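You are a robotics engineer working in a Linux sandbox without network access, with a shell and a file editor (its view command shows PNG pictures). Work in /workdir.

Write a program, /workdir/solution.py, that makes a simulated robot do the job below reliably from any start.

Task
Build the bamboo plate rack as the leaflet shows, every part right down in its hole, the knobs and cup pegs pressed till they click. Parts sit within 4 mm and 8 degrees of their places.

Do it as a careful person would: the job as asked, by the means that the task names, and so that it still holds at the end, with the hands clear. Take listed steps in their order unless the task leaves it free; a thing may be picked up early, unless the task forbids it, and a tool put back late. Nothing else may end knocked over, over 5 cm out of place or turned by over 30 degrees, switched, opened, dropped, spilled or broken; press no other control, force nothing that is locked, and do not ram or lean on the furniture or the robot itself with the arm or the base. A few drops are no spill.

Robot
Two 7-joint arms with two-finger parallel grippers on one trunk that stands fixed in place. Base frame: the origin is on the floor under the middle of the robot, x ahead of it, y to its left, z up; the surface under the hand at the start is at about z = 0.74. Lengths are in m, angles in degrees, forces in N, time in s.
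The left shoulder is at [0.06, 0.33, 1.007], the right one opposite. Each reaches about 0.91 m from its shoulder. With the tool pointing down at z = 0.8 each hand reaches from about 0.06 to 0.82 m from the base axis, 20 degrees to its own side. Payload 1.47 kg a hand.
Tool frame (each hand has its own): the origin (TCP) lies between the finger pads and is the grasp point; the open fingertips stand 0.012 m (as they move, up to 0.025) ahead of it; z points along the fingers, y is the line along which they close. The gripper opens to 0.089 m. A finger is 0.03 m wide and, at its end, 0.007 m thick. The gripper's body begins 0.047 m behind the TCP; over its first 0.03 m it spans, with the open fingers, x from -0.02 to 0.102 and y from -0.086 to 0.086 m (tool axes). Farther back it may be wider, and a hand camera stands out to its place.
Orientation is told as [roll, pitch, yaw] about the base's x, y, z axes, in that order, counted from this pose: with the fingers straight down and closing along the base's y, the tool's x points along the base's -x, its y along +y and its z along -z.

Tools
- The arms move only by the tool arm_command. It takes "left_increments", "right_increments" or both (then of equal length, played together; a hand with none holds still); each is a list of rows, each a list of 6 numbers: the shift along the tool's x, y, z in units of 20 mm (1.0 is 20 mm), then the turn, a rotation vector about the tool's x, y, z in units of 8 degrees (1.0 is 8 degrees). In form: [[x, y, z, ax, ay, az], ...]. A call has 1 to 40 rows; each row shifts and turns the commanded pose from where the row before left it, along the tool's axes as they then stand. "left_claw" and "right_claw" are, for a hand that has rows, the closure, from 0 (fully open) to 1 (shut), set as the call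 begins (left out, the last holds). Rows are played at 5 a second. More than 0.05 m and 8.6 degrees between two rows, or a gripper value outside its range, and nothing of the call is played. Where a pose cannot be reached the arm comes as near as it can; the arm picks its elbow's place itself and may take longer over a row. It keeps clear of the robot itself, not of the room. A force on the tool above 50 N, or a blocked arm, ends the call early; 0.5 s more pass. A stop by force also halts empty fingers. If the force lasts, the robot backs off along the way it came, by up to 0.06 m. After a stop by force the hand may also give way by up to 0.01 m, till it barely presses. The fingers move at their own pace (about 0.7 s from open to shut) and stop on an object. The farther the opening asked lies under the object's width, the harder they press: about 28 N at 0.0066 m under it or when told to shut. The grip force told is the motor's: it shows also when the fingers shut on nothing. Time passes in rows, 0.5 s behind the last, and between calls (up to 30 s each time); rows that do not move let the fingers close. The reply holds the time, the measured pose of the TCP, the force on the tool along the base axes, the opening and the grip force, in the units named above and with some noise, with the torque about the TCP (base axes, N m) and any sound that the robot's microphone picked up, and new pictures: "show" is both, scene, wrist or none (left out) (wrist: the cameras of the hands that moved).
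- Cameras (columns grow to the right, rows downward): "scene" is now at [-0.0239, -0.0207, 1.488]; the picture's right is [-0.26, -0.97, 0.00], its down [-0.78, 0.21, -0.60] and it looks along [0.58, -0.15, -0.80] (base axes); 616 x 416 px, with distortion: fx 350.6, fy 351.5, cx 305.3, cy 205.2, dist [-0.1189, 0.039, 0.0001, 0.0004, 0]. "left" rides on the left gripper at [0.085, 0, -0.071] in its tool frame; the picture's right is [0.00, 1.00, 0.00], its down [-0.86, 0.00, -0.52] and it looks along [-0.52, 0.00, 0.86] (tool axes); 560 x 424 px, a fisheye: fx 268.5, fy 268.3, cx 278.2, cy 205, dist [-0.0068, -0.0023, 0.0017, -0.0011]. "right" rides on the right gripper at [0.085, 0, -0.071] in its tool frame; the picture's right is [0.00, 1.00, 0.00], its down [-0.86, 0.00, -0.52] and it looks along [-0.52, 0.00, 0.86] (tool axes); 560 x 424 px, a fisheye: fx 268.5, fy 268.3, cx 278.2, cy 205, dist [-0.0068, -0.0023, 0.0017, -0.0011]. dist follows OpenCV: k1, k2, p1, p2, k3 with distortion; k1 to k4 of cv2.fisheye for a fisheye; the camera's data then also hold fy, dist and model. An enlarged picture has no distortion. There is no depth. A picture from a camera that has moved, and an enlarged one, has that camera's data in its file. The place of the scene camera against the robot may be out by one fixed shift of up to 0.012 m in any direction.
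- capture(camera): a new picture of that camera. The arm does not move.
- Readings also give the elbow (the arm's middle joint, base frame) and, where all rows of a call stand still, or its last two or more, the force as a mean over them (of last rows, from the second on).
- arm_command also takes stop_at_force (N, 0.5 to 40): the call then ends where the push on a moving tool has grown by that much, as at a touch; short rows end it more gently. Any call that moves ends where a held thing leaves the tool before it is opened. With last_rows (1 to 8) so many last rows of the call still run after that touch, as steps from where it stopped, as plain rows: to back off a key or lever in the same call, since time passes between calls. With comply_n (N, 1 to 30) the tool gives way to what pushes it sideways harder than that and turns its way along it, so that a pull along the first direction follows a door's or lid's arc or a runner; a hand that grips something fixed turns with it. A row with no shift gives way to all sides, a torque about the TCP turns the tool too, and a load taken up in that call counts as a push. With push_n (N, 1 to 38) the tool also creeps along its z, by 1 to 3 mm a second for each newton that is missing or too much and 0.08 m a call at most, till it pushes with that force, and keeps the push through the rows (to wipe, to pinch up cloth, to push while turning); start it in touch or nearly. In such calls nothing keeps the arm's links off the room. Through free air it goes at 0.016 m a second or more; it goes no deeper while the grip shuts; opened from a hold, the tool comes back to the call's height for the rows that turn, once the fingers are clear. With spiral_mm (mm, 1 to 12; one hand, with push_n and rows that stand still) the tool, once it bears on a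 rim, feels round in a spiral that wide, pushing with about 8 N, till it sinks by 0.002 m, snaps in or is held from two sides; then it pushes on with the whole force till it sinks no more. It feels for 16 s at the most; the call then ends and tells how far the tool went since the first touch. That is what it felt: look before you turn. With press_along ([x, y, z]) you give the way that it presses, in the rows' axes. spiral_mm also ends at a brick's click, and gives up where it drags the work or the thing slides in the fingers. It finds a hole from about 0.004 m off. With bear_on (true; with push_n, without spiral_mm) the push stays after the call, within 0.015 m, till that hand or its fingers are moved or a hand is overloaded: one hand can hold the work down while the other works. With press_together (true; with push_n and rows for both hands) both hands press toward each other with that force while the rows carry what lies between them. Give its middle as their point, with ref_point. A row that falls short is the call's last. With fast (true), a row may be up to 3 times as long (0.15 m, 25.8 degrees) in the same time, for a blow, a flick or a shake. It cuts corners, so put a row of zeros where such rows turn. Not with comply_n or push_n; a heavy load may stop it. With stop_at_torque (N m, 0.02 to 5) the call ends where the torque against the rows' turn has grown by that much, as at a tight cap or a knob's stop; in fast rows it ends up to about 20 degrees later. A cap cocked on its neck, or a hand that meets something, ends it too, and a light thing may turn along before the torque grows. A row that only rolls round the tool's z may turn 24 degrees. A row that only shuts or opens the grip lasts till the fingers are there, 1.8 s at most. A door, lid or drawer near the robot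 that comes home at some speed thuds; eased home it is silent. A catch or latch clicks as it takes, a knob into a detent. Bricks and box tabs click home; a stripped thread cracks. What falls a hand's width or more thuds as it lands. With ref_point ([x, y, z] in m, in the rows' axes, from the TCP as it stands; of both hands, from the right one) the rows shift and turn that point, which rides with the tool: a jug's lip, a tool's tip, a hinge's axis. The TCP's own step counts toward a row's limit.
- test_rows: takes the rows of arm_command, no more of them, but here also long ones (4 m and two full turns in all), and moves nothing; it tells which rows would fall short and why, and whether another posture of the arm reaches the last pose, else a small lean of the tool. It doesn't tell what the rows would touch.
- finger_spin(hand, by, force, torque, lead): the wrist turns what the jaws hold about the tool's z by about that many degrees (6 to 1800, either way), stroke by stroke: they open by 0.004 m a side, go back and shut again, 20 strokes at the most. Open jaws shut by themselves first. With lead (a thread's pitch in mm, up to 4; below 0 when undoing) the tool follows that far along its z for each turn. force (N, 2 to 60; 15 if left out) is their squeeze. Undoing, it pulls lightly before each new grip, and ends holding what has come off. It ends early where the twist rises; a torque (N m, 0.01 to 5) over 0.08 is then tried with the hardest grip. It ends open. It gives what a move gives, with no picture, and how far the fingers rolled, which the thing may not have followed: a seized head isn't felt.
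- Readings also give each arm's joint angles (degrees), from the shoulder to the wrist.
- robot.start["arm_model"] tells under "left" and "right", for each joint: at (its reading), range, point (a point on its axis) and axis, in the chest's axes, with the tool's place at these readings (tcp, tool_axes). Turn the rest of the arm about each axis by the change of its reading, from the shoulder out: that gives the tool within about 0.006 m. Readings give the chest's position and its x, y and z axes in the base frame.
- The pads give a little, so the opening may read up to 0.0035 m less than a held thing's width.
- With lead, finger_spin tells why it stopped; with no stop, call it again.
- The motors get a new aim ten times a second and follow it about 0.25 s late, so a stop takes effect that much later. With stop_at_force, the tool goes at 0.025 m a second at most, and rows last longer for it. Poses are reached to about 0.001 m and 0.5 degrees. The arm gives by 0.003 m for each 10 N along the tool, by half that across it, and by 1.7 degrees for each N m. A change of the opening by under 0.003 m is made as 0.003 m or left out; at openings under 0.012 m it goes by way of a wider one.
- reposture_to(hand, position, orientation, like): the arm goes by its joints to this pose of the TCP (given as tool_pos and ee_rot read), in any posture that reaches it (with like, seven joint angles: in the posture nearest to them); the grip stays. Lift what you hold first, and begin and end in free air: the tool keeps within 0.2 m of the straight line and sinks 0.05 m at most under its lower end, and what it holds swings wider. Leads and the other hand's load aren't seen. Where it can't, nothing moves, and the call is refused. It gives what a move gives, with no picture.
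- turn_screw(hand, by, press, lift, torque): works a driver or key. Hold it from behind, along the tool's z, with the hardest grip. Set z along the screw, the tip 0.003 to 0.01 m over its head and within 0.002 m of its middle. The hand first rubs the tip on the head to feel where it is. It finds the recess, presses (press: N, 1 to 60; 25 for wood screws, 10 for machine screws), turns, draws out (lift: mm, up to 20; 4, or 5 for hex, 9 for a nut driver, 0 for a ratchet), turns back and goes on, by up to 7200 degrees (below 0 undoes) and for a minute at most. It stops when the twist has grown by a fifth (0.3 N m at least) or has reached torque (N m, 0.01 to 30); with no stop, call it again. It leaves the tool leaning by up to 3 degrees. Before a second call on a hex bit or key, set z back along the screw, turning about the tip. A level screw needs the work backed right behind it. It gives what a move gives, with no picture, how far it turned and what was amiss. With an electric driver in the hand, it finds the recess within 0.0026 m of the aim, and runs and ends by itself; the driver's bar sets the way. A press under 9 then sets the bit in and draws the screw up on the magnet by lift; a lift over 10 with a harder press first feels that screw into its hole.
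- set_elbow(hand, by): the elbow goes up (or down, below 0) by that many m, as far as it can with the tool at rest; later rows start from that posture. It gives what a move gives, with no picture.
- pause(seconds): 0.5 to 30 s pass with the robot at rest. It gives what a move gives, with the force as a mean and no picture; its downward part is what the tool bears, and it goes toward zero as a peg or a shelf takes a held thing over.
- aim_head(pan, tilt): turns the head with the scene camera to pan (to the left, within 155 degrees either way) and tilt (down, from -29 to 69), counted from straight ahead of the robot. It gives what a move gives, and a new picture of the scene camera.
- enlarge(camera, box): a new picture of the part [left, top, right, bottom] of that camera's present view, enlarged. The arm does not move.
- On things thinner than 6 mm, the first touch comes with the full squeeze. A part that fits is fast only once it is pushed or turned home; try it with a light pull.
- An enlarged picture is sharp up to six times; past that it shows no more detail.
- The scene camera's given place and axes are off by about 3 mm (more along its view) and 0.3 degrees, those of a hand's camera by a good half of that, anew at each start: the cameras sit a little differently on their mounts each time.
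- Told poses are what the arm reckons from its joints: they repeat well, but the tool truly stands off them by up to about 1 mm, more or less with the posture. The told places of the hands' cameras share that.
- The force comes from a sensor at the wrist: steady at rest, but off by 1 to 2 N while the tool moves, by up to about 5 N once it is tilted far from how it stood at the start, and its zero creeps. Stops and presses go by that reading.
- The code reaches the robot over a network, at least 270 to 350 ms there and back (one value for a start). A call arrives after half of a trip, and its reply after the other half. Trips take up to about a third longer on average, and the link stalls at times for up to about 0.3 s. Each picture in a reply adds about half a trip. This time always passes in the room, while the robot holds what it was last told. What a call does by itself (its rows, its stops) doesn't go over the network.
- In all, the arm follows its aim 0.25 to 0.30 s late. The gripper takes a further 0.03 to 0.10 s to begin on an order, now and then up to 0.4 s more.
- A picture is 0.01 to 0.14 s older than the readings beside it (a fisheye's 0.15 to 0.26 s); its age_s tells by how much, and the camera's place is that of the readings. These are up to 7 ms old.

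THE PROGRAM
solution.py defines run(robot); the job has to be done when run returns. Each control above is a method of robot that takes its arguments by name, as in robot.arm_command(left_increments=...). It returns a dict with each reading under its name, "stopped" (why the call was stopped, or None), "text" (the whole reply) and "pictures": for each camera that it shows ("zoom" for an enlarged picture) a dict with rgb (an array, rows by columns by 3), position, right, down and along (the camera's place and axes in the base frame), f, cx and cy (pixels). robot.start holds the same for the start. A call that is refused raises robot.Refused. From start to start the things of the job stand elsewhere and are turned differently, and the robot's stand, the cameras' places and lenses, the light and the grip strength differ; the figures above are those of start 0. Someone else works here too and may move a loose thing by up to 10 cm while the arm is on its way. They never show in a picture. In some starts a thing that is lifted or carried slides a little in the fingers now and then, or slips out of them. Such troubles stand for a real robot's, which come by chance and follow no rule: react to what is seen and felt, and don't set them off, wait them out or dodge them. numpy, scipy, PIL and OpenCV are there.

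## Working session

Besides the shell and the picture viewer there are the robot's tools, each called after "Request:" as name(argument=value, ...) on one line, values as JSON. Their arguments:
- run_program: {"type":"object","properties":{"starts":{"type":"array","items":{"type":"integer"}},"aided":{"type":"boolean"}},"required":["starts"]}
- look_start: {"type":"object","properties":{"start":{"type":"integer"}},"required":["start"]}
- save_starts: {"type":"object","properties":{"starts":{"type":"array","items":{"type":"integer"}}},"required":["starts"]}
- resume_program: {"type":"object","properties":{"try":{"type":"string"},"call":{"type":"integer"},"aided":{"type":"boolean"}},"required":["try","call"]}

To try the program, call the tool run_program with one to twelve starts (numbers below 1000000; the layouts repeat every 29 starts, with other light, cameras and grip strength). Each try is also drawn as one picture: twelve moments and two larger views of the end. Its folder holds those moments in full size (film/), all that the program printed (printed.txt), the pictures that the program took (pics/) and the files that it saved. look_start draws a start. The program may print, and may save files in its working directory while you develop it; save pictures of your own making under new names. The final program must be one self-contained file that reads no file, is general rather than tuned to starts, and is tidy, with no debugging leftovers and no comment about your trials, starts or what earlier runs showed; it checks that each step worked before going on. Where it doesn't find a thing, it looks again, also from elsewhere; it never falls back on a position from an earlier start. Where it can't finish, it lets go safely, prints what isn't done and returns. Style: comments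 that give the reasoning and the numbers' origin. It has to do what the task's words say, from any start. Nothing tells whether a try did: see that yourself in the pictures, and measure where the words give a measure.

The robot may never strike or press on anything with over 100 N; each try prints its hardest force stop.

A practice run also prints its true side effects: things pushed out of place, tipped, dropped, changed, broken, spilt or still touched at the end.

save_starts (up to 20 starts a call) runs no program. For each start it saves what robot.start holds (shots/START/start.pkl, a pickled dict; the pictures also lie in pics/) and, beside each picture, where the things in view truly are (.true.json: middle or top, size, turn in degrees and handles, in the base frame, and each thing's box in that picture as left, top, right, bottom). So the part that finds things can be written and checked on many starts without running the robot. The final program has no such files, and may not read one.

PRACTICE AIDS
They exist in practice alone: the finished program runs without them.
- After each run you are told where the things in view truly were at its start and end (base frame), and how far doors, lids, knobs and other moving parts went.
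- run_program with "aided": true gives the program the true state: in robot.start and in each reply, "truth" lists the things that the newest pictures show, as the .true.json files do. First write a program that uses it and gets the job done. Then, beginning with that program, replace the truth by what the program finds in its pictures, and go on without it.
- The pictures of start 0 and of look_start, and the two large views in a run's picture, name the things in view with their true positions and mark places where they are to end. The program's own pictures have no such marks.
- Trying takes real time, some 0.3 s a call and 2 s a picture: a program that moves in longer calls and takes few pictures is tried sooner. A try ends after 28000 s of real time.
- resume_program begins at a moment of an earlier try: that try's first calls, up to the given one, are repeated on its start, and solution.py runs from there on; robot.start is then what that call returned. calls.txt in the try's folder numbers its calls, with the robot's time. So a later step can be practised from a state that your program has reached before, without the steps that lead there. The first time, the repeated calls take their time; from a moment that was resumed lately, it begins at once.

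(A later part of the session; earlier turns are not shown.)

```bash
cd /workdir && cat src/b_vision.py
```

```text
# ----------------------------------------------------------------------------
# Seeing
# ----------------------------------------------------------------------------

class View:
    """One picture and the pose of its camera (axes: right, down, along)."""

    def __init__(self, picture, correction=None):
        self.picture = picture
        self.told = np.eye(4)
        self.told[:3] = np.array([picture[k] for k in ("right", "down", "along", "position")]).T
        self.camera = self.told if correction is None else self.told @ correction
        self.rgb = np.asarray(picture["rgb"], np.float32)
        self.cache = {}
        self.hidden = None                # if set: hidden(eye, points) tells which can't be seen

    def as_from(self, other, hidden):
        """This picture as if taken from the other's place: right for what the hand holds."""
        view = copy.copy(self)
        view.told, view.camera, view.hidden = other.told, other.camera, hidden
        return view

    def project(self, points, camera=None):
        """Pixel (column, row) of points in the base frame."""
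        return to_pixels(self.picture, apply(inv(self.camera if camera is None else camera), points))

    def inside(self, pixels, border=3):
        rows, columns = self.rgb.shape[:2]
        return ((pixels > border) & (pixels < [columns - 1 - border, rows - 1 - border])).all(axis=-1)

    def shows(self, pixels):
        """Whether the room is seen there: in a hand's camera the gripper fills the picture's
        lower part, and the corners beyond 63 degrees are black."""
        if self.picture.get("model") != "fisheye":
            return self.inside(pixels, 0)
        u, v = pixels[..., 0] - self.picture["cx"], pixels[..., 1] - self.picture["cy"]
        fingers = (v > 35) & (np.abs(u) > 85) & (np.abs(u) < 100 + v)
        return self.inside(pixels, 0) & (np.hypot(u, v) < 285) & (v < 160) & ~fingers

    def pixel_size(self, point):
        """What one pixel spans at that point, in m."""
        return abs(apply(inv(self.camera), point)[2]) / self.picture["f"]

    def smooth(self, sigma):
        sigma = round(sigma * 2) / 2
        if sigma not in self.cache:
            self.cache[sigma] = cv2.GaussianBlur(self.rgb, (0, 0), sigma)
        return self.cache[sigma]

    def colours(self):
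        """Maps from 0 to 1 of how much each pixel looks like each material.

        Light and colour cast vary, so colours are judged against the green bench.
        """
        if "colours" not in self.cache:
            red, green, blue = np.log(self.smooth(0.5) + 8).transpose(2, 0, 1)
            greenness = np.where(green > np.log(45), 2 * green - red - blue - 2 * np.abs(red - blue), -9)
            bench = greenness >= np.percentile(greenness, 92)
            warm = red - blue - np.median((red - blue)[bench])
            bright = green - np.median(green[bench])
            reddish = red - green - np.median((red - green)[bench])

            def ramp(value, low, high):
                return np.clip((value - low) / (high - low), 0, 1).astype(np.float32)

            self.cache["colours"] = {
                "wood": ramp(warm, 0.15, 0.55) * ramp(bright, -1.0, -0.6),
                "knob": ramp(reddish, 0.2, 0.45) * ramp(bright, -0.35, -0.7),
                "pot": ramp(warm, -0.15, -0.45),
                "paper": ramp(reddish, 0.08, 0.18) * ramp(warm, 0.55, 0.35) * ramp(bright, -0.6, -0.3),
                "clutter": np.maximum(ramp(reddish, 0.08, 0.2), ramp(warm, -0.15, -0.3))}
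        return self.cache["colours"]


def to_pixels(lens, p):
    """OpenCV's pinhole, radial or fisheye projection of points in the camera's axes."""
    if lens.get("model") == "fisheye":
        off = np.hypot(p[..., 0], p[..., 1])
        angle = np.arctan2(off, p[..., 2])
        bent = angle * np.polyval([*lens["dist"][::-1], 1], angle ** 2)
        flat = p[..., :2] * (bent / np.maximum(off, 1e-9))[..., None]
    else:
        flat = p[..., :2] / np.maximum(p[..., 2:], 1e-3)
        if "dist" in lens:
            r2 = np.minimum((flat ** 2).sum(axis=-1, keepdims=True), 3)
            flat = flat * (1 + lens["dist"][0] * r2 + lens["dist"][1] * r2 ** 2)
    return flat * [lens["f"], lens.get("fy", lens["f"])] + [lens["cx"], lens["cy"]]


def sample(image, pixels):
    """The image at an array of pixels of shape (rows, columns, 2); 0 outside."""
    return cv2.remap(image, pixels.astype(np.float32), None, cv2.INTER_LINEAR)


def search(views, groups, region, yaws, taken=()):
    """Coarse search for a level pose at which each of the groups (colour, points, weight)
    shows its colour, or doesn't if its weight is below 0.

    The points' z is their true height. Places within 20 mm of the poses `taken` are left out.
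    Returns (score, pose); a score of 1 is a perfect match.
    """
    cell = 2 * MM
    points = np.vstack([g for _, g, _ in groups])
    weights = np.concatenate([np.full(len(g), w / len(g), np.float32) for _, g, w in groups])
    keys = [(colour, round(z / (2 * cell)) * 2 * cell) for colour, g, _ in groups for z in g[:, 2]]
    pad = int(np.hypot(points[:, 0], points[:, 1]).max() / cell) + 2
    (x0, x1), (y0, y1) = region
    nx, ny = int((x1 - x0) / cell) + 1, int((y1 - y0) / cell) + 1
    X, Y = np.meshgrid(x0 + cell * np.arange(-pad, nx + pad), y0 + cell * np.arange(-pad, ny + pad), indexing="ij")
    layers = {}                           # the pictures laid onto each level, averaged
    for colour, z in set(keys):
        pixels = [v.project(np.stack([X, Y, np.full_like(X, z)], axis=-1)) for v in views]
        seen = [v.shows(p) for v, p in zip(views, pixels)]
        total = sum(sample(v.colours()[colour], p) * s for v, p, s in zip(views, pixels, seen))
        layers[colour, z] = (total / np.maximum(sum(seen), 1)).astype(np.float32)
    best, best_yaw = np.full((nx, ny), -9, np.float32), np.zeros((nx, ny))
    for yaw in yaws:
        cells = np.round(apply(pose(yaw=yaw), points)[:, :2] / cell).astype(int) + pad
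        score = np.zeros((nx, ny), np.float32)
        for (i, j), key, weight in zip(cells, keys, weights):
            score += weight * layers[key][i:i + nx, j:j + ny]
        best_yaw[score > best] = yaw
        best = np.maximum(best, score)
    best = cv2.GaussianBlur(best, (0, 0), 0.7)
    for T in taken:
        best[np.hypot(X - T[0, 3], Y - T[1, 3])[pad:-pad, pad:-pad] < 20 * MM] = -9
    i, j = np.unravel_index(best.argmax(), best.shape)
    return float(best[i, j]), pose(x0 + i * cell, y0 + j * cell, TABLE, best_yaw[i, j])


def edge_strength(look, outer, inner, level):
    """How strongly the step from colour `inner` to `outer`, as a share of the colour `level`
    round there, speaks for the thing's edge."""
    step = (outer - inner) / (level + 25)
    light, cool = (step[..., 0] + step[..., 1]) / 2, step[..., 2] - step[..., 0]
    if look == "hole":                    # the face round a hole is lighter than its wall
        return np.maximum(light, 0)
    if look == "knob":                    # knobs are darker and redder than all but the fingers
        return np.maximum(step[..., 1], 0) + 0.5 * np.maximum(cool, 0)
    if look == "pot":
        return np.maximum(-cool, 0) + 0.5 * np.abs(light)
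    return np.maximum(cool, 0) + 0.5 * np.abs(light)


def edge_score(look, image, pixels, step):
    """Edge strength from 0 to 1. It levels off, so that a faint edge all round (wood before
    wood, about 0.08) beats a strong one on a short stretch."""
    outer, inner = sample(image, pixels + step), sample(image, pixels - step)
    strength = edge_strength(look, outer, inner, (outer + inner) / 2)
    return strength / (strength + 0.08)


class Fit:
    """Fits a shape's outline to the edges in some views.

    The pose may change from `guess` along and about the axes of the pose `axes`, by about
    `sigma` (three shifts, three turns). `scan` {index: half range} names those of the six
    that are first tried out in a grid.
    Results: `pose`; `support`, the share of the outline that has an edge under it; `matches`,
    the edge points for the camera calibration.
    """

    def __init__(self, views, shape, guess, sigma, scan=None, axes=None):
        self.views, self.shape, self.guess = views, shape, guess
        self.axes = pose(*guess[:3, 3]) if axes is None else axes
        self.sigma = np.maximum(np.array(sigma, float), 1e-6)
        self.change = np.zeros(6)
        self.support, self.swell, self.matches = 0.0, 0.0, []
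        if scan:
            self.scan(scan)
        for reach in (1.6 * MM, 1.0 * MM, 0.6 * MM, 0.6 * MM):
            self.refine(reach)
        self.pose = self.posed(self.change)

    def posed(self, change):
        return self.axes @ twist(change) @ inv(self.axes) @ self.guess

    def outline(self, view):
        """The outline as it now lies in a view: points, pixels, normals in the picture, and
        how far the pixels move for a change of each of the six."""
        T, eye = self.posed(self.change), view.camera[:3, 3]
        points, normals, tangents = self.shape.outline(apply(inv(T), eye))
        pixels = view.project(apply(T, points))
        keep = view.inside(pixels, 6)
        if view.hidden is not None:
            keep &= ~view.hidden(eye, apply(T, points))
        _, first = np.unique(np.round(pixels[keep] / 3), axis=0, return_index=True)
        points, normals, tangents, pixels = (a[keep][first] for a in (points, normals, tangents, pixels))
        along = unit(view.project(apply(T, points + 1e-4 * tangents)) - pixels)
        across = along[:, ::-1] * [1, -1]
        outward = view.project(apply(T, points + 1e-4 * normals)) - pixels
        across *= np.sign((across * outward).sum(axis=1, keepdims=True))
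        motion = np.stack([view.project(apply(self.posed(self.change + d), points)) - pixels
                           for d in 1e-4 * np.eye(6)], axis=-1) / 1e-4
        return points, pixels, across, motion

    def scan(self, ranges):
        outlines = [(v, self.outline(v)) for v in self.views]
        outlines = [(v, o) for v, o in outlines if len(o[0])]
        if not outlines:
            return
        # Steps that move the outline by about 0.8 mm, over a picture blurred to match.
        blur = max(1.0, 0.5 * MM / outlines[0][0].pixel_size(self.guess[:3, 3]))
        motion = np.vstack([o[3] for _, o in outlines])
        pace = np.sqrt((motion ** 2).sum(axis=1).mean(axis=0)) + 1e-9
        counts = {k: min(int(np.ceil(r * pace[k] / (1.6 * blur))), 20) for k, r in ranges.items()}
        grid = np.meshgrid(*[np.linspace(-ranges[k], ranges[k], 2 * counts[k] + 1) if k in ranges else [0.0]
                             for k in range(6)])
        changes = np.stack([g.ravel() for g in grid], axis=1)
        score = np.zeros(len(changes))
        for view, (_, pixels, across, motion) in outlines:
            some = slice(None, None, max(1, len(pixels) // 150))
            for k in range(0, len(changes), 4000):
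                at = pixels[some] + np.einsum("pij,tj->tpi", motion[some], changes[k:k + 4000])
                edges = edge_score(self.shape.look, view.smooth(blur), at, blur * across[some])
                score[k:k + 4000] += (edges * view.inside(at, 2 * blur)).mean(axis=1)
        self.change = changes[score.argmax()]

    def contrast(self, view):
        """From 0 to 1, how sharp the picture's edges are right under the fitted outline."""
        _, pixels, across, _ = self.outline(view)
        if not len(pixels):
            return 0.0
        size = view.pixel_size(self.pose[:3, 3])
        blur, at = max(1.0, 0.2 * MM / size), (pixels + across * self.swell / size)[None]
        return edge_score(self.shape.look, view.smooth(blur), at, blur * across).mean()

    def refine(self, reach):
        rows, offsets, weights, edges = [], [], [], []
        for view in self.views:
            points, pixels, across, motion = self.outline(view)
            if not len(points):
                continue
            size = view.pixel_size(apply(self.posed(self.change), points.mean(axis=0)))
            width = max(reach / size, 2.0)
            steps = np.arange(-np.ceil(width) - 1.5, np.ceil(width) + 1.6, 0.5)
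            colours = sample(view.smooth(1.0), pixels[:, None] + steps[:, None] * across[:, None])
            strength = edge_strength(self.shape.look, colours[:, 4:], colours[:, :-4], colours.mean(axis=1)[:, None])
            steps = steps[2:-2]
            # Of the peaks along each normal take the best, preferring near ones.
            peak = (strength[:, 1:-1] >= strength[:, :-2]) & (strength[:, 1:-1] > strength[:, 2:])
            merit = peak * strength[:, 1:-1] / (strength[:, 1:-1] + 0.1) * np.exp(-0.5 * (steps[1:-1] / width) ** 2)
            k, n = merit.argmax(axis=1) + 1, np.arange(len(points))
            a, b, c = strength[n, k - 1], strength[n, k], strength[n, k + 1]
            offset = steps[k] + 0.25 * (a - c) / np.minimum(a - 2 * b + c, -1e-9)
            found = (merit.max(axis=1) > 0) & (b > 0.03)
            offset *= found
            # An edge is good to about 0.1 mm (round parts have facets), or a third of a pixel.
            # A seventh unknown swells the whole outline, for blur and for errors in the sizes.
            noise = max(0.1 * MM / size, 0.3)
            rows.append(np.c_[np.einsum("pi,pij->pj", across, motion), np.full(len(points), 1 / size)] / noise)
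            offsets.append(offset / noise)
            weights.append(found * b / (b + 0.1))
            edges.append((view, points, pixels + offset[:, None] * across, across))
        if not rows:
            return
        rows, offsets, weights = np.vstack(rows), np.concatenate(offsets), np.concatenate(weights)
        stiffness, step = np.r_[self.sigma, 0.2 * MM] ** -2, np.zeros(7)
        for width in np.array([1.4, 1.0, 0.7, 0.5, 0.35]) * reach / (0.1 * MM):
            # Neighbouring points err alike, so four of them count as one.
            w = weights / 4 / (1 + ((offsets - rows @ step) / width) ** 2) ** 2
            normal = rows.T @ (rows * w[:, None]) + np.diag(stiffness)
            step = np.linalg.solve(normal, rows.T @ (w * offsets) - np.r_[self.change, 0] * stiffness)
        self.change, self.swell = self.change + step[:6], step[6]
        close = (weights > 0) & (np.abs(offsets - rows @ step) < 3)
        self.support = float(close.mean())
        parts = np.split(close, np.cumsum([len(e[1]) for e in edges])[:-1])
        self.matches = [(e[0], *(a[good] for a in e[1:])) for e, good in zip(edges, parts)]


def frame_holes(posts=(0, 1), hoops=range(7)):
    """The frame's holes for those posts and hoops."""
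    holes = [(*POST_SEATS[k], 0, 9.5 * MM) for k in posts]
    return holes + [(HOOP_SEATS[k][0] + s * HOOP.half, HOOP_SEATS[k][1], 0, 4.5 * MM) for k in hoops for s in (-1, 1)]


def find_frame(views, region):
    """Its three bars are wood; the gaps between them, its holes and its surroundings are not."""
    def line(x, y0, y1):
        return span([x * MM, y0 * MM, FRAME_TOP], [x * MM, y1 * MM, FRAME_TOP], 18 * MM)

    bars = np.vstack([line(x, -160, 164) for x in (-78, -62, 2, 18, 62, 82)])
    gaps = np.vstack([line(x, -75, 125) for x in (-48, -20, 29, 40)])
    ends = np.array([[x * MM, y * MM, FRAME_TOP] for x in (-70, 10, 72) for y in (-182, 182)])
    holes = np.array(frame_holes())[:, :3] + [0, 0, FRAME_TOP]
    groups = [("wood", bars, 1)] + [("wood", g, -1 / 3) for g in (gaps, ends, holes)]
    score, T = search(views, groups, region, span(-45 * DEG, 45 * DEG, 1.5 * DEG))
    return score, moved(T, z=FRAME_TOP - TABLE)


def find_rail(views, region):
    top = TABLE + RAIL.height
    face = np.vstack([span([x * MM, -0.16, top], [x * MM, 0.16, top], 20 * MM) for x in (-9, 9)])
    flanks = np.vstack([span([x * MM, -0.16, top], [x * MM, 0.16, top], 20 * MM) for x in (-24, 24)])
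    ends = np.array([[0, y, top] for y in (-0.177, 0.177)])
    holes = np.array(RAIL.post_holes + RAIL.peg_holes)[:, :3] + [0, 0, TABLE]
    groups = [("wood", face, 1)] + [("wood", g, -1 / 3) for g in (flanks, ends, holes)]
    return search(views, groups, region, span(-90 * DEG, 90 * DEG, 1.5 * DEG))


def find_stand(views, region, items):
    """Finds a stand by the parts [(shape, spot), ...] that are in it."""
    inside, outside = [], []
    for shape, spot in items:
        axis = apply(moved(spot, z=TABLE), shape.balls[::3, :3])
        axis = axis[axis[:, 2] > TABLE + STAND_TOP + 5 * MM]
        inside.append(axis)
        gap = shape.balls[:, 3].max() + 7 * MM
        outside += [axis[::2] + d for d in ([gap, 0, 0], [-gap, 0, 0], [0, gap, 0], [0, -gap, 0])]
    groups = [("wood", np.vstack(inside), 1), ("wood", np.vstack(outside), -1)]
    return search(views, groups, region, span(-40 * DEG, 40 * DEG, 2 * DEG))


def find_knob(views, region, taken):
    """A dark red spot of a knob's size with bare bench round it."""
    z = TABLE + KNOB.height / 2
    inside = np.vstack([ring(0, 0, z, r * MM, n) for r, n in ((3, 4), (8, 10))])
    outside = ring(0, 0, z, 20 * MM, 16)
    groups = [("knob", inside, 1), ("knob", outside, -0.5), ("clutter", outside, -0.5)]
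    return search(views, groups, region, [0], taken)


def find_pot(views, region):
    """Goes by the upper half: the glossy lower half mirrors the bench."""
    top = TABLE + POT.height
    inside = np.vstack([ring(0, 0, z, 21 * MM, 12) for z in (top, top - 25 * MM)])
    return search(views, [("pot", inside, 1), ("pot", ring(0, 0, top, 31 * MM, 24), -1)], region, [0])


def find_leaflet(views, region):
    """The sheet's lowest strip is white, with green bench before it and beside it."""
    def line(x, z, y0, y1):
        return span([x + z * np.tan(LEAFLET_LEAN), y0, TABLE + z], [x + z * np.tan(LEAFLET_LEAN), y1, TABLE + z], 0.02)

    sheet = np.vstack([line(0, z, -0.2, 0.2) for z in (5 * MM, 12 * MM)])
    ends = np.vstack([line(0, z, y, y + 0.015) for z in (10 * MM, 25 * MM) for y in (-0.23, 0.215)])
    groups = [("paper", sheet, 1), ("paper", line(-6 * MM, 0, -0.2, 0.2), -1), ("paper", ends, -0.5)]
    return search(views, groups, region, span(-6 * DEG, 6 * DEG, 1.5 * DEG))


def mark_strays(view, colour, known):
    """Gives the view a map "stray": that colour, where none of the known balls accounts for it."""
    stray = view.colours()[colour].copy()
    depths = apply(inv(view.camera), known[:, :3])[:, 2]
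    known, depths = known[depths > 0.05], depths[depths > 0.05]
    for pixel, radius in zip(view.project(known[:, :3]), (known[:, 3] + 4 * MM) * view.picture["f"] / depths):
        cv2.circle(stray, pixel.round().astype(int).tolist(), int(radius + 1), 0, -1)
    view.colours()["stray"] = stray


def stray_groups(shape, T):
    """Groups for `search` of a part at pose T. Wood before known wood counts a third, so the
    score is 0.33 on any known wood and 1 for a part that lies clear of it."""
    balls, ways = placed_balls(T, shape.balls)[:, None], ring(0, 0, 0, 1, 8)
    inside = (balls[..., :3] + 0.6 * balls[..., 3:] * ways).reshape(-1, 3)
    outside = (balls[..., :3] + (balls[..., 3:] + 5 * MM) * ways).reshape(-1, 3)
    outside = outside[(np.linalg.norm(outside[:, :2] - balls[..., :2], axis=2) > balls[..., 3] + 3 * MM).all(axis=0)]
    inside, outside = [np.random.default_rng(0).permutation(points)[:70] for points in (inside, outside)]
    return [("stray", inside, 2 / 3), (shape.look, inside, 1 / 3), ("stray", outside, -2 / 3)]


def stray_share(views, shape, T):
    """The share of the part at pose T that shows as stray."""
    inside = stray_groups(shape, T)[0][1][None]
    return np.mean([sample(view.colours()["stray"], view.project(inside)) for view in views])


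def find_stray(views, shape, region, sectors):
    """(score, pose), best first, of a part that stands or lies level on the bench, on a stand or
    on the frame; one for each of those and for each sector of turns."""
    found = []
    for floor in (TABLE, TABLE + STAND_TOP, FRAME_TOP):
        for lean in (0, 90 * DEG):
            T = pose(pitch=lean) @ pose(z=-shape.height / 2, yaw=90 * DEG * (shape is HOOP))
            T = moved(T, z=floor - bottom(T, shape.balls))
            all_round = lean or not isinstance(shape, Turned)
            for yaws in np.split(np.arange(0, 360, 5) * DEG, sectors) if all_round else [[0]]:
                score, place = search(views, stray_groups(shape, T), region, yaws)
                found.append((score, moved(place, z=-TABLE) @ T))
    return sorted(found, key=lambda option: -option[0])


def tip_stray(views, shape, T):
    """The pose near T, tipped by up to 40 degrees, at which the colours match best."""
    groups, middle = stray_groups(shape, T), apply(T, [0, 0, shape.height / 2])

    def mismatch(changes):
        turns, total = Rotation.from_rotvec(changes[3:].T).as_matrix(), 0
        for colour, points, weight in groups:
            at = np.einsum("sij,pj->spi", turns, points - middle) + (middle + changes[:3].T)[:, None]
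            total -= weight * sum(sample(v.colours()[colour], v.project(at)).mean(axis=1) for v in views)
        return total

    reach = np.array([15 * MM, 15 * MM, 25 * MM, 40 * DEG, 40 * DEG, 15 * DEG])
    change = differential_evolution(mismatch, np.c_[-reach, reach], x0=np.zeros(6), maxiter=60, seed=0,
                                    polish=False, vectorized=True, updating="deferred").x
    return pose(*middle) @ twist(change) @ pose(*-middle) @ T


def rail_by_holes(views, guesses):
    """The fit of a fallen rail whose holes face up, or None.

    On the frame its edges are faint, wood before wood, but its holes are plain: they match by
    97 % and more, other holes by 80 % at most. As they lie in a line, only the edges can tell
    how far the rail has rolled.
    """
    top, scan = pose(z=RAIL.height), {0: 10 * MM, 1: 10 * MM, 2: 10 * MM, 3: 5 * DEG, 5: 3 * DEG}
    for tipped, guess in product((False, True), guesses):
        T = tip_stray(views, RAIL, guess) if tipped else guess
        holes = Fit(views, RAIL.holes, T, [5 * MM] * 3 + [4 * DEG] * 3, scan, T @ top)
        if holes.support > 0.9 and lean_of(holes.pose) < 45 * DEG:
            return Fit(views, RAIL, holes.pose, [0.5 * MM] * 3 + [0.3 * DEG, 10 * DEG, 0.3 * DEG],
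                       {4: 20 * DEG}, holes.pose @ top)
    return None


def which_way_up(views, shape, T):
    """The pose T or the upturned one: the rail and a knob have much the same outline either way.

    Blind holes tell. Those for the pegs are at least 5 % darker than the rail, even seen at a
    slant; a knob's bore is 80 % darker than its rim, twice what its gloss accounts for.
    """
    if shape is RAIL:
        mouths, face, aside, slant, dark, pivot = np.array(RAIL.peg_holes)[:, :3], 1, 20 * MM, 0.1, 0.05, 8 * MM
    else:
        mouths, face, aside, slant, dark, pivot = np.zeros((1, 3)), -1, 8.5 * MM, 0.7, 0.55, 6.5 * MM
    spots = mouths + span([-5 * MM, 0, 0], [5 * MM, 0, 0], MM)[:, None]

    def evidence(T, view):
        if face * unit(apply(inv(T), view.camera[:3, 3]) - mouths.mean(axis=0))[2] < slant:
            return 0.0
        holes, wood = [sample(view.smooth(1.0)[..., 0], view.project(apply(T, spots + [0, y, 0]))) for y in (0, aside)]
        return 1 - dark - np.median((holes + 1) / (wood + 1), axis=1).min()

    return max(T, T @ pose(z=2 * pivot, pitch=np.pi), key=lambda T: sum(evidence(T, view) for view in views))
```

```bash
cd /workdir && cat src/c_hand.py
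```

```text
# ----------------------------------------------------------------------------
# The hands
# ----------------------------------------------------------------------------

WIDE_OPEN = 88.7 * MM
STILL = [0.0] * 6


class Trouble(Exception):
    """A step went wrong; `thing`, if given, has to be looked for again."""

    def __init__(self, text, thing=None):
        super().__init__(text)
        self.thing = thing


def tool(x=0.0, y=0.0, z=0.0, yaw=0.0, tilt=0.0, roll=0.0):
    """A tool pose. With all angles 0 the fingers point down and the camera is on the
    robot's side of them; tilt points the fingers away from the camera."""
    return pose(x, y, z, yaw, -tilt, roll) @ np.diag([-1.0, 1, -1, 1])


def fingertip(opening):
    """How far the fingertips stand ahead of the TCP: they swing on links, from 12 mm when
    wide open to 24.5 mm when nearly shut."""
    return 24.5 * MM - 12.5 * MM * ((opening - 8 * MM) / (WIDE_OPEN - 8 * MM)) ** 2


def hand_boxes(opening):
    """The hand as boxes (low and high corner) in the tool frame, measured in side views."""
    half, tip = opening / 2 / MM, fingertip(opening) / MM
    finger = [((-16, half, tip - 14), (16, half + 8, tip)),
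              ((-16, half, tip - 36), (16, half + 14, tip - 14)),
              ((-16, half + 3, -20), (16, half + 14, tip - 36)),        # set back behind the pad
              ((-14, half + 3, -42), (14, half + 32, -18)),             # knuckle
              ((-14, half + 3, -80), (14, min(half + 52, 90), -38))]    # links
    mirrored = [((a[0], -b[1], a[2]), (b[0], -a[1], b[2])) for a, b in finger]
    body = [((-24, -53, -65), (31, 53, -47)), ((-38, -53, -160), (38, 53, -65)),
            ((72, -15, -103), (112, 15, -66)),                          # camera
            ((-58, -15, -135), (90, 15, -85)),                          # its strut, and a block behind
            ((-60, -60, -300), (60, 60, -160))]                         # wrist
    return np.array(finger + mirrored + body) * MM


def box_gaps(boxes, points):
    """Distance of each point from the nearest box."""
    outside = np.maximum(np.maximum(boxes[:, 0] - points[:, None], points[:, None] - boxes[:, 1]), 0)
    return np.sqrt((outside ** 2).sum(axis=2).min(axis=1))


def clearance(T, opening, balls, load=None):
    """The least gap, up to 30 mm, between the balls and a hand at T with the balls `load` in it."""
    local = apply(inv(T), balls[:, :3])
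    near = (np.abs(local - [0.025, 0, -0.135]) < balls[:, 3:] + [0.12, 0.12, 0.195]).all(axis=1)
    gap = np.min(box_gaps(hand_boxes(opening), local[near]) - balls[near, 3], initial=30 * MM)
    if load is not None:
        bounds = np.array([[load[:, :3].min(axis=0), load[:, :3].max(axis=0)]])
        near = box_gaps(bounds, local) < balls[:, 3] + load[:, 3].max() + 30 * MM
        gap = min(gap, gap_between(np.c_[local, balls[:, 3]][near], load))
    return gap


def lowest(T, opening):
    """Height of the lowest corner of a hand at T."""
    return T[2, 3] + (hand_boxes(opening) * T[2, :3]).min(axis=1).sum(axis=1).min()


class Arm:
    """The arm's joints, from the model that the robot gives.

    Left to itself the arm lets its elbow wander with every long turn of the hand, till a joint
    meets its stop. So long ways go by the joints, between postures with the elbow straight up.
    """

    def __init__(self, model, chest):
        self.at, self.range = np.array(model["at"]) * DEG, np.array(model["range"]) * DEG
        self.points, self.axes = np.array(model["point"]) + chest, unit(np.array(model["axis"]))
        self.crosses = np.array([np.cross(np.eye(3), axis) for axis in self.axes])
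        self.tool = np.eye(4)
        self.tool[:3] = np.array([*model["tool_axes"], np.add(model["tcp"], chest)]).T
        self.shoulder = self.points[0]
        self.base = chain([*self.shoulder[:2], TABLE], self.shoulder, 0.09)     # the column under it, as balls

    def forward(self, joints):
        """The tool's pose, and a point on each joint's axis and that axis."""
        T, points, axes = np.eye(4), [], []
        for point, axis, cross, angle in zip(self.points, self.axes, self.crosses, joints - self.at):
            points.append(apply(T, point))
            axes.append(T[:3, :3] @ axis)
            link = np.eye(4)
            link[:3, :3] += np.sin(angle) * cross + (1 - np.cos(angle)) * cross @ cross
            link[:3, 3] = point - link[:3, :3] @ point
            T = T @ link
        return T @ self.tool, np.array(points), np.array(axes)

    def posture(self, T, near=None):
        """Joint angles for the pose T, or None: those reached from the posture `near`, or else those
        with the third joint, which swings the elbow aside, at 0."""
        free = (np.arange(7) != 2) | (near is not None)
        if near is None:
            near = np.array([0, 0, 0, 100, 0, 80, 0]) * DEG
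            offset = T[:3, 3] - 0.25 * T[:3, 2] - self.shoulder
            near[0] = np.arctan2(offset[1], offset[0]) * self.axes[0, 2]
            start, _, axes = self.forward(near)
            near[6] = yaw_of(T @ inv(start)) * axes[6, 2]
        joints = near.copy()
        for _ in range(15):
            now, points, axes = self.forward(joints)
            error = np.r_[T[:3, 3] - now[:3, 3], untwist(T @ inv(now))[3:]]
            if np.abs(error).max() < 0.3 * MM:
                if not free.all():        # a new posture may take the last joint either way round
                    joints[6] = (joints[6] + np.pi) % (2 * np.pi) - np.pi
                apart = np.linalg.norm(points[5] - self.shoulder * [1, -1, 1]) > 0.35     # from the other arm
                return joints if apart and self.slack(joints) > 0 and self.stretch(joints) < 0.644 else None
            jacobian = np.c_[np.cross(axes, now[:3, 3] - points), axes].T[:, free]
            step = np.linalg.solve(jacobian.T @ jacobian + 1e-5 * np.eye(free.sum()), jacobian.T @ error)
            joints[free] += step / max(np.abs(step).max() / 0.5, 1)
        return None

    def follows(self, poses):
        """Whether rows can lead through poses that are 5 degrees apart. Near a straight wrist they
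        can't: its joints then whirl round, and into their stops."""
        joints = self.posture(poses[0])
        for T in poses:
            before, joints = joints, self.posture(T, joints)
            if joints is None or self.slack(joints) < 12 * DEG or np.abs(joints - before).max() > 10 * DEG:
                return False
        return True

    def slack(self, joints):
        """The least angle that a joint has left to its stop."""
        return np.minimum(joints - self.range[:, 0], self.range[:, 1] - joints).min()

    def stretch(self, joints):
        """From shoulder to wrist; with the arm straight it is 0.65 m."""
        return np.linalg.norm(self.forward(joints)[1][5] - self.shoulder)

    def sweep(self, start, goal):
        """Tool poses, about 15 mm apart, as the joints go evenly from one posture to another."""
        count = int(np.abs((goal - start) * [0.7, 0.7, 0.4, 0.5, 0.3, 0.3, 0.11]).sum() / (20 * MM)) + 2
        return [self.forward(joints)[0] for joints in np.linspace(start, goal, count)]


class Hand:
    """One arm with its gripper and camera.

    The robot takes steps from the pose it was last told, so that pose is tracked in `aim`.
    """

    def __init__(self, robot, side):
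        self.robot, self.side, self.reply = robot, side, robot.start
        self.sign = 1 if side == "left" else -1
        self.arm = Arm(robot.start["arm_model"][side], robot.start["chest position"])
        self.aim = self.now
        self.lens = {k: v for k, v in robot.start["pictures"][side].items() if k != "rgb"}
        self.mount = inv(self.now) @ View(robot.start["pictures"][side]).told
        self.correction = np.eye(4)       # of the camera's told pose; see Job.calibrate
        self.claw = 0.0
        self.clicked = False              # whether a click was heard since this was last cleared
        self.load = None                  # the part that is held,
        self.held = None                  # its pose in the tool frame,
        self.source = None                # its pose over the place that it was taken from,
        self.width = None                 # and its width between the pads

    @property
    def now(self):
        roll, pitch, yaw = np.array(self.reply[self.side + "_ee_rot"]) * DEG
        return tool(*self.reply[self.side + "_tool_pos"], yaw, -pitch, roll)

    @property
    def joints(self):
        return np.array(self.reply[self.side + "_joint angles"]) * DEG

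    @property
    def opening(self):
        return self.reply[self.side + "_width"]

    def holds(self):
        """The opening may read up to 3.5 mm under a held thing's width."""
        return -4.5 * MM < self.opening - self.width < 3.5 * MM

    def note(self, reply):
        self.reply = reply
        self.clicked |= "snap" in reply["text"]
        if self.load is not None and not self.holds():
            part, self.load, self.aim = self.load, None, self.now
            self.play([STILL] * 3)        # or the robot would end the next move for the lost part
            if self.opening > 3 * MM:     # it still hangs on somehow, so set it down
                self.feel(moved(self.aim, z=TABLE - lowest(self.aim, self.opening)), 3)
            self.grip(max(self.width, self.opening + 5 * MM))
            part.come_loose(self.now @ self.held)
            raise Trouble(f"the {part.name} has slipped out of the fingers", part)

    def rows(self, goals, step):
        """The robot's rows (units of 20 mm and 8 degrees) straight from `aim` through the goals."""
        poses = [self.aim]
        for goal in goals:
            start = poses[-1]
            way = untwist(inv(start) @ goal)
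            count = max(np.linalg.norm(way[:3]) / step, np.linalg.norm(way[3:]) / (5 * DEG), 1e-3)
            poses += [start @ twist(share * way) for share in span(0, 1, 1 / count)[1:]]
        return [(untwist(inv(a) @ b) / np.repeat([20 * MM, 8 * DEG], 3)).tolist() for a, b in zip(poses, poses[1:])]

    def play(self, rows, **options):
        options.update({self.side + "_increments": rows, self.side + "_claw": self.claw})
        self.note(self.robot.arm_command(**options))
        if "out of reach" in self.reply["text"]:
            self.aim = self.now
            raise Trouble(f"the {self.side} arm can't reach its goal")
        return self.reply["stopped"]

    def arrive(self, goal):
        """Checks the end of a move. The arm lands within about 1 mm, but after a hard press its
        aim may be up to 6 mm off the one that is tracked here."""
        miss = untwist(inv(goal) @ self.now)
        self.aim = goal
        if self.reply["stopped"] or np.linalg.norm(miss[:3]) > 12 * MM or np.linalg.norm(miss[3:]) > 4 * DEG:
            self.aim = self.now
            raise Trouble(f"the {self.side} hand fell short of its goal ({self.reply['stopped']})")

    def move(self, *goals, step=30 * MM, settle=0):
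        """Straight through free air. Two rows to settle bring the arm to rest for a picture."""
        rows = self.rows(goals, step) + [STILL] * settle
        any(self.play(rows[k:k + 40]) for k in range(0, len(rows), 40))
        self.arrive(goals[-1])

    def land(self, goal):
        """Straight to rest at goal, in free air, where the reading shows what the aim truly is."""
        self.move(goal, settle=2)
        if np.linalg.norm((self.now - goal)[:3, 3]) > 1.5 * MM:
            self.aim = self.now
            self.move(goal, settle=2)

    def swing(self, goal, joints):
        """To goal by the joints."""
        angles = Rotation.from_matrix((goal @ inv(tool()))[:3, :3]).as_euler("xyz", degrees=True)
        try:
            self.note(self.robot.reposture_to(hand=self.side, position=goal[:3, 3].tolist(),
                                              orientation=angles.tolist(), like=(joints / DEG).tolist()))
        except self.robot.Refused:        # then the same way in two halves, or a short way by rows
            if np.abs(joints - self.joints).max() > 40 * DEG:
                half = (joints + self.joints) / 2
                self.swing(self.arm.forward(half)[0], half)
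                self.swing(goal, joints)
            else:
                self.move(*self.arm.sweep(self.joints, joints)[1:-1], goal)
        self.arrive(goal)

    def raise_elbow(self):
        """Brings the elbow back up where rows have let it wander aside."""
        if abs(self.joints[2]) > 25 * DEG:
            self.note(self.robot.set_elbow(hand=self.side, by=0.3))

    def feel(self, goal, force, step=2 * MM):
        """Straight toward goal till the push has grown by `force`; tells whether it did.

        The arm stops 0.25 s late and gives 0.3 mm a newton: at 2 mm a row that adds 8 N.
        """
        start, rows = self.aim, self.rows([goal], step)
        touched = any(self.play(rows[k:k + 40], stop_at_force=force) for k in range(0, len(rows), 40))
        self.aim = goal
        if touched:                       # the aim then stays on the line, level with the tool
            along = unit(goal[:3, 3] - start[:3, 3])
            self.aim = moved(goal, *along * ((self.now[:3, 3] - goal[:3, 3]) @ along))
        return touched

    def spiral(self, width):
        """From a touch on a rim, feels round for the hole and sinks into it."""
        self.play([STILL] * 2, push_n=9, spiral_mm=width / MM, press_along=(-self.aim[2, :3]).tolist())
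        self.aim = self.now
        if not self.reply["stopped"]:     # it still pushes; a stop by force makes it ease off
            self.feel(moved(self.aim, z=-20 * MM), 2)

    def press(self, line, force, done):
        """Pushes straight down from a touch till `done()` or till the push reaches `force`.

        The arm yields by 0.7 mm a newton, and a third as much outward, which would tip a post
        over. So it presses by small steps, and each brings the tool back over the pose `line`.
        """
        inward = unit(self.arm.shoulder[:2] - line[:2, 3])
        idle = self.reply[self.side + "_force"][2]
        for _ in range(20):
            if done() or self.reply[self.side + "_force"][2] - idle > force:
                break
            drift = untwist(inv(moved(line, z=self.now[2, 3] - line[2, 3])) @ self.now)
            goal = moved(self.aim @ twist(-0.7 * drift), *inward * 0.8 * MM, -2.5 * MM)
            if self.play(self.rows([goal], 5 * MM) + [STILL] * 2):
                self.aim = self.now
                break
            self.aim = goal
        self.move(moved(line, z=self.now[2, 3] - line[2, 3]), step=5 * MM, settle=1)

    def set_opening(self, opening):
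        """Takes effect with the next move."""
        self.claw = float(np.clip(1 - opening / WIDE_OPEN, 0, 1))

    def grip(self, opening):
        self.set_opening(opening)
        self.play([STILL] * 3)

    def look(self):
        return View(self.robot.capture(camera=self.side)["pictures"][self.side], self.correction)

    def zoom(self, points):
        """An enlarged picture that takes in the points, as far as the camera sees them."""
        pixels = to_pixels(self.lens, apply(inv(self.now @ self.mount @ self.correction), points))
        size = np.array([560, 424])
        low, high = np.clip(pixels.min(axis=0), 0, size), np.clip(pixels.max(axis=0), 0, size)
        half = int(np.clip((high - low).max() / 2 + 8, 45, 150))
        u, v = np.clip((low + high) / 2, half, size - half).astype(int).tolist()
        reply = self.robot.enlarge(camera=self.side, box=[u - half, v - half, u + half, v + half])
        return View(reply["pictures"]["zoom"], self.correction)
```

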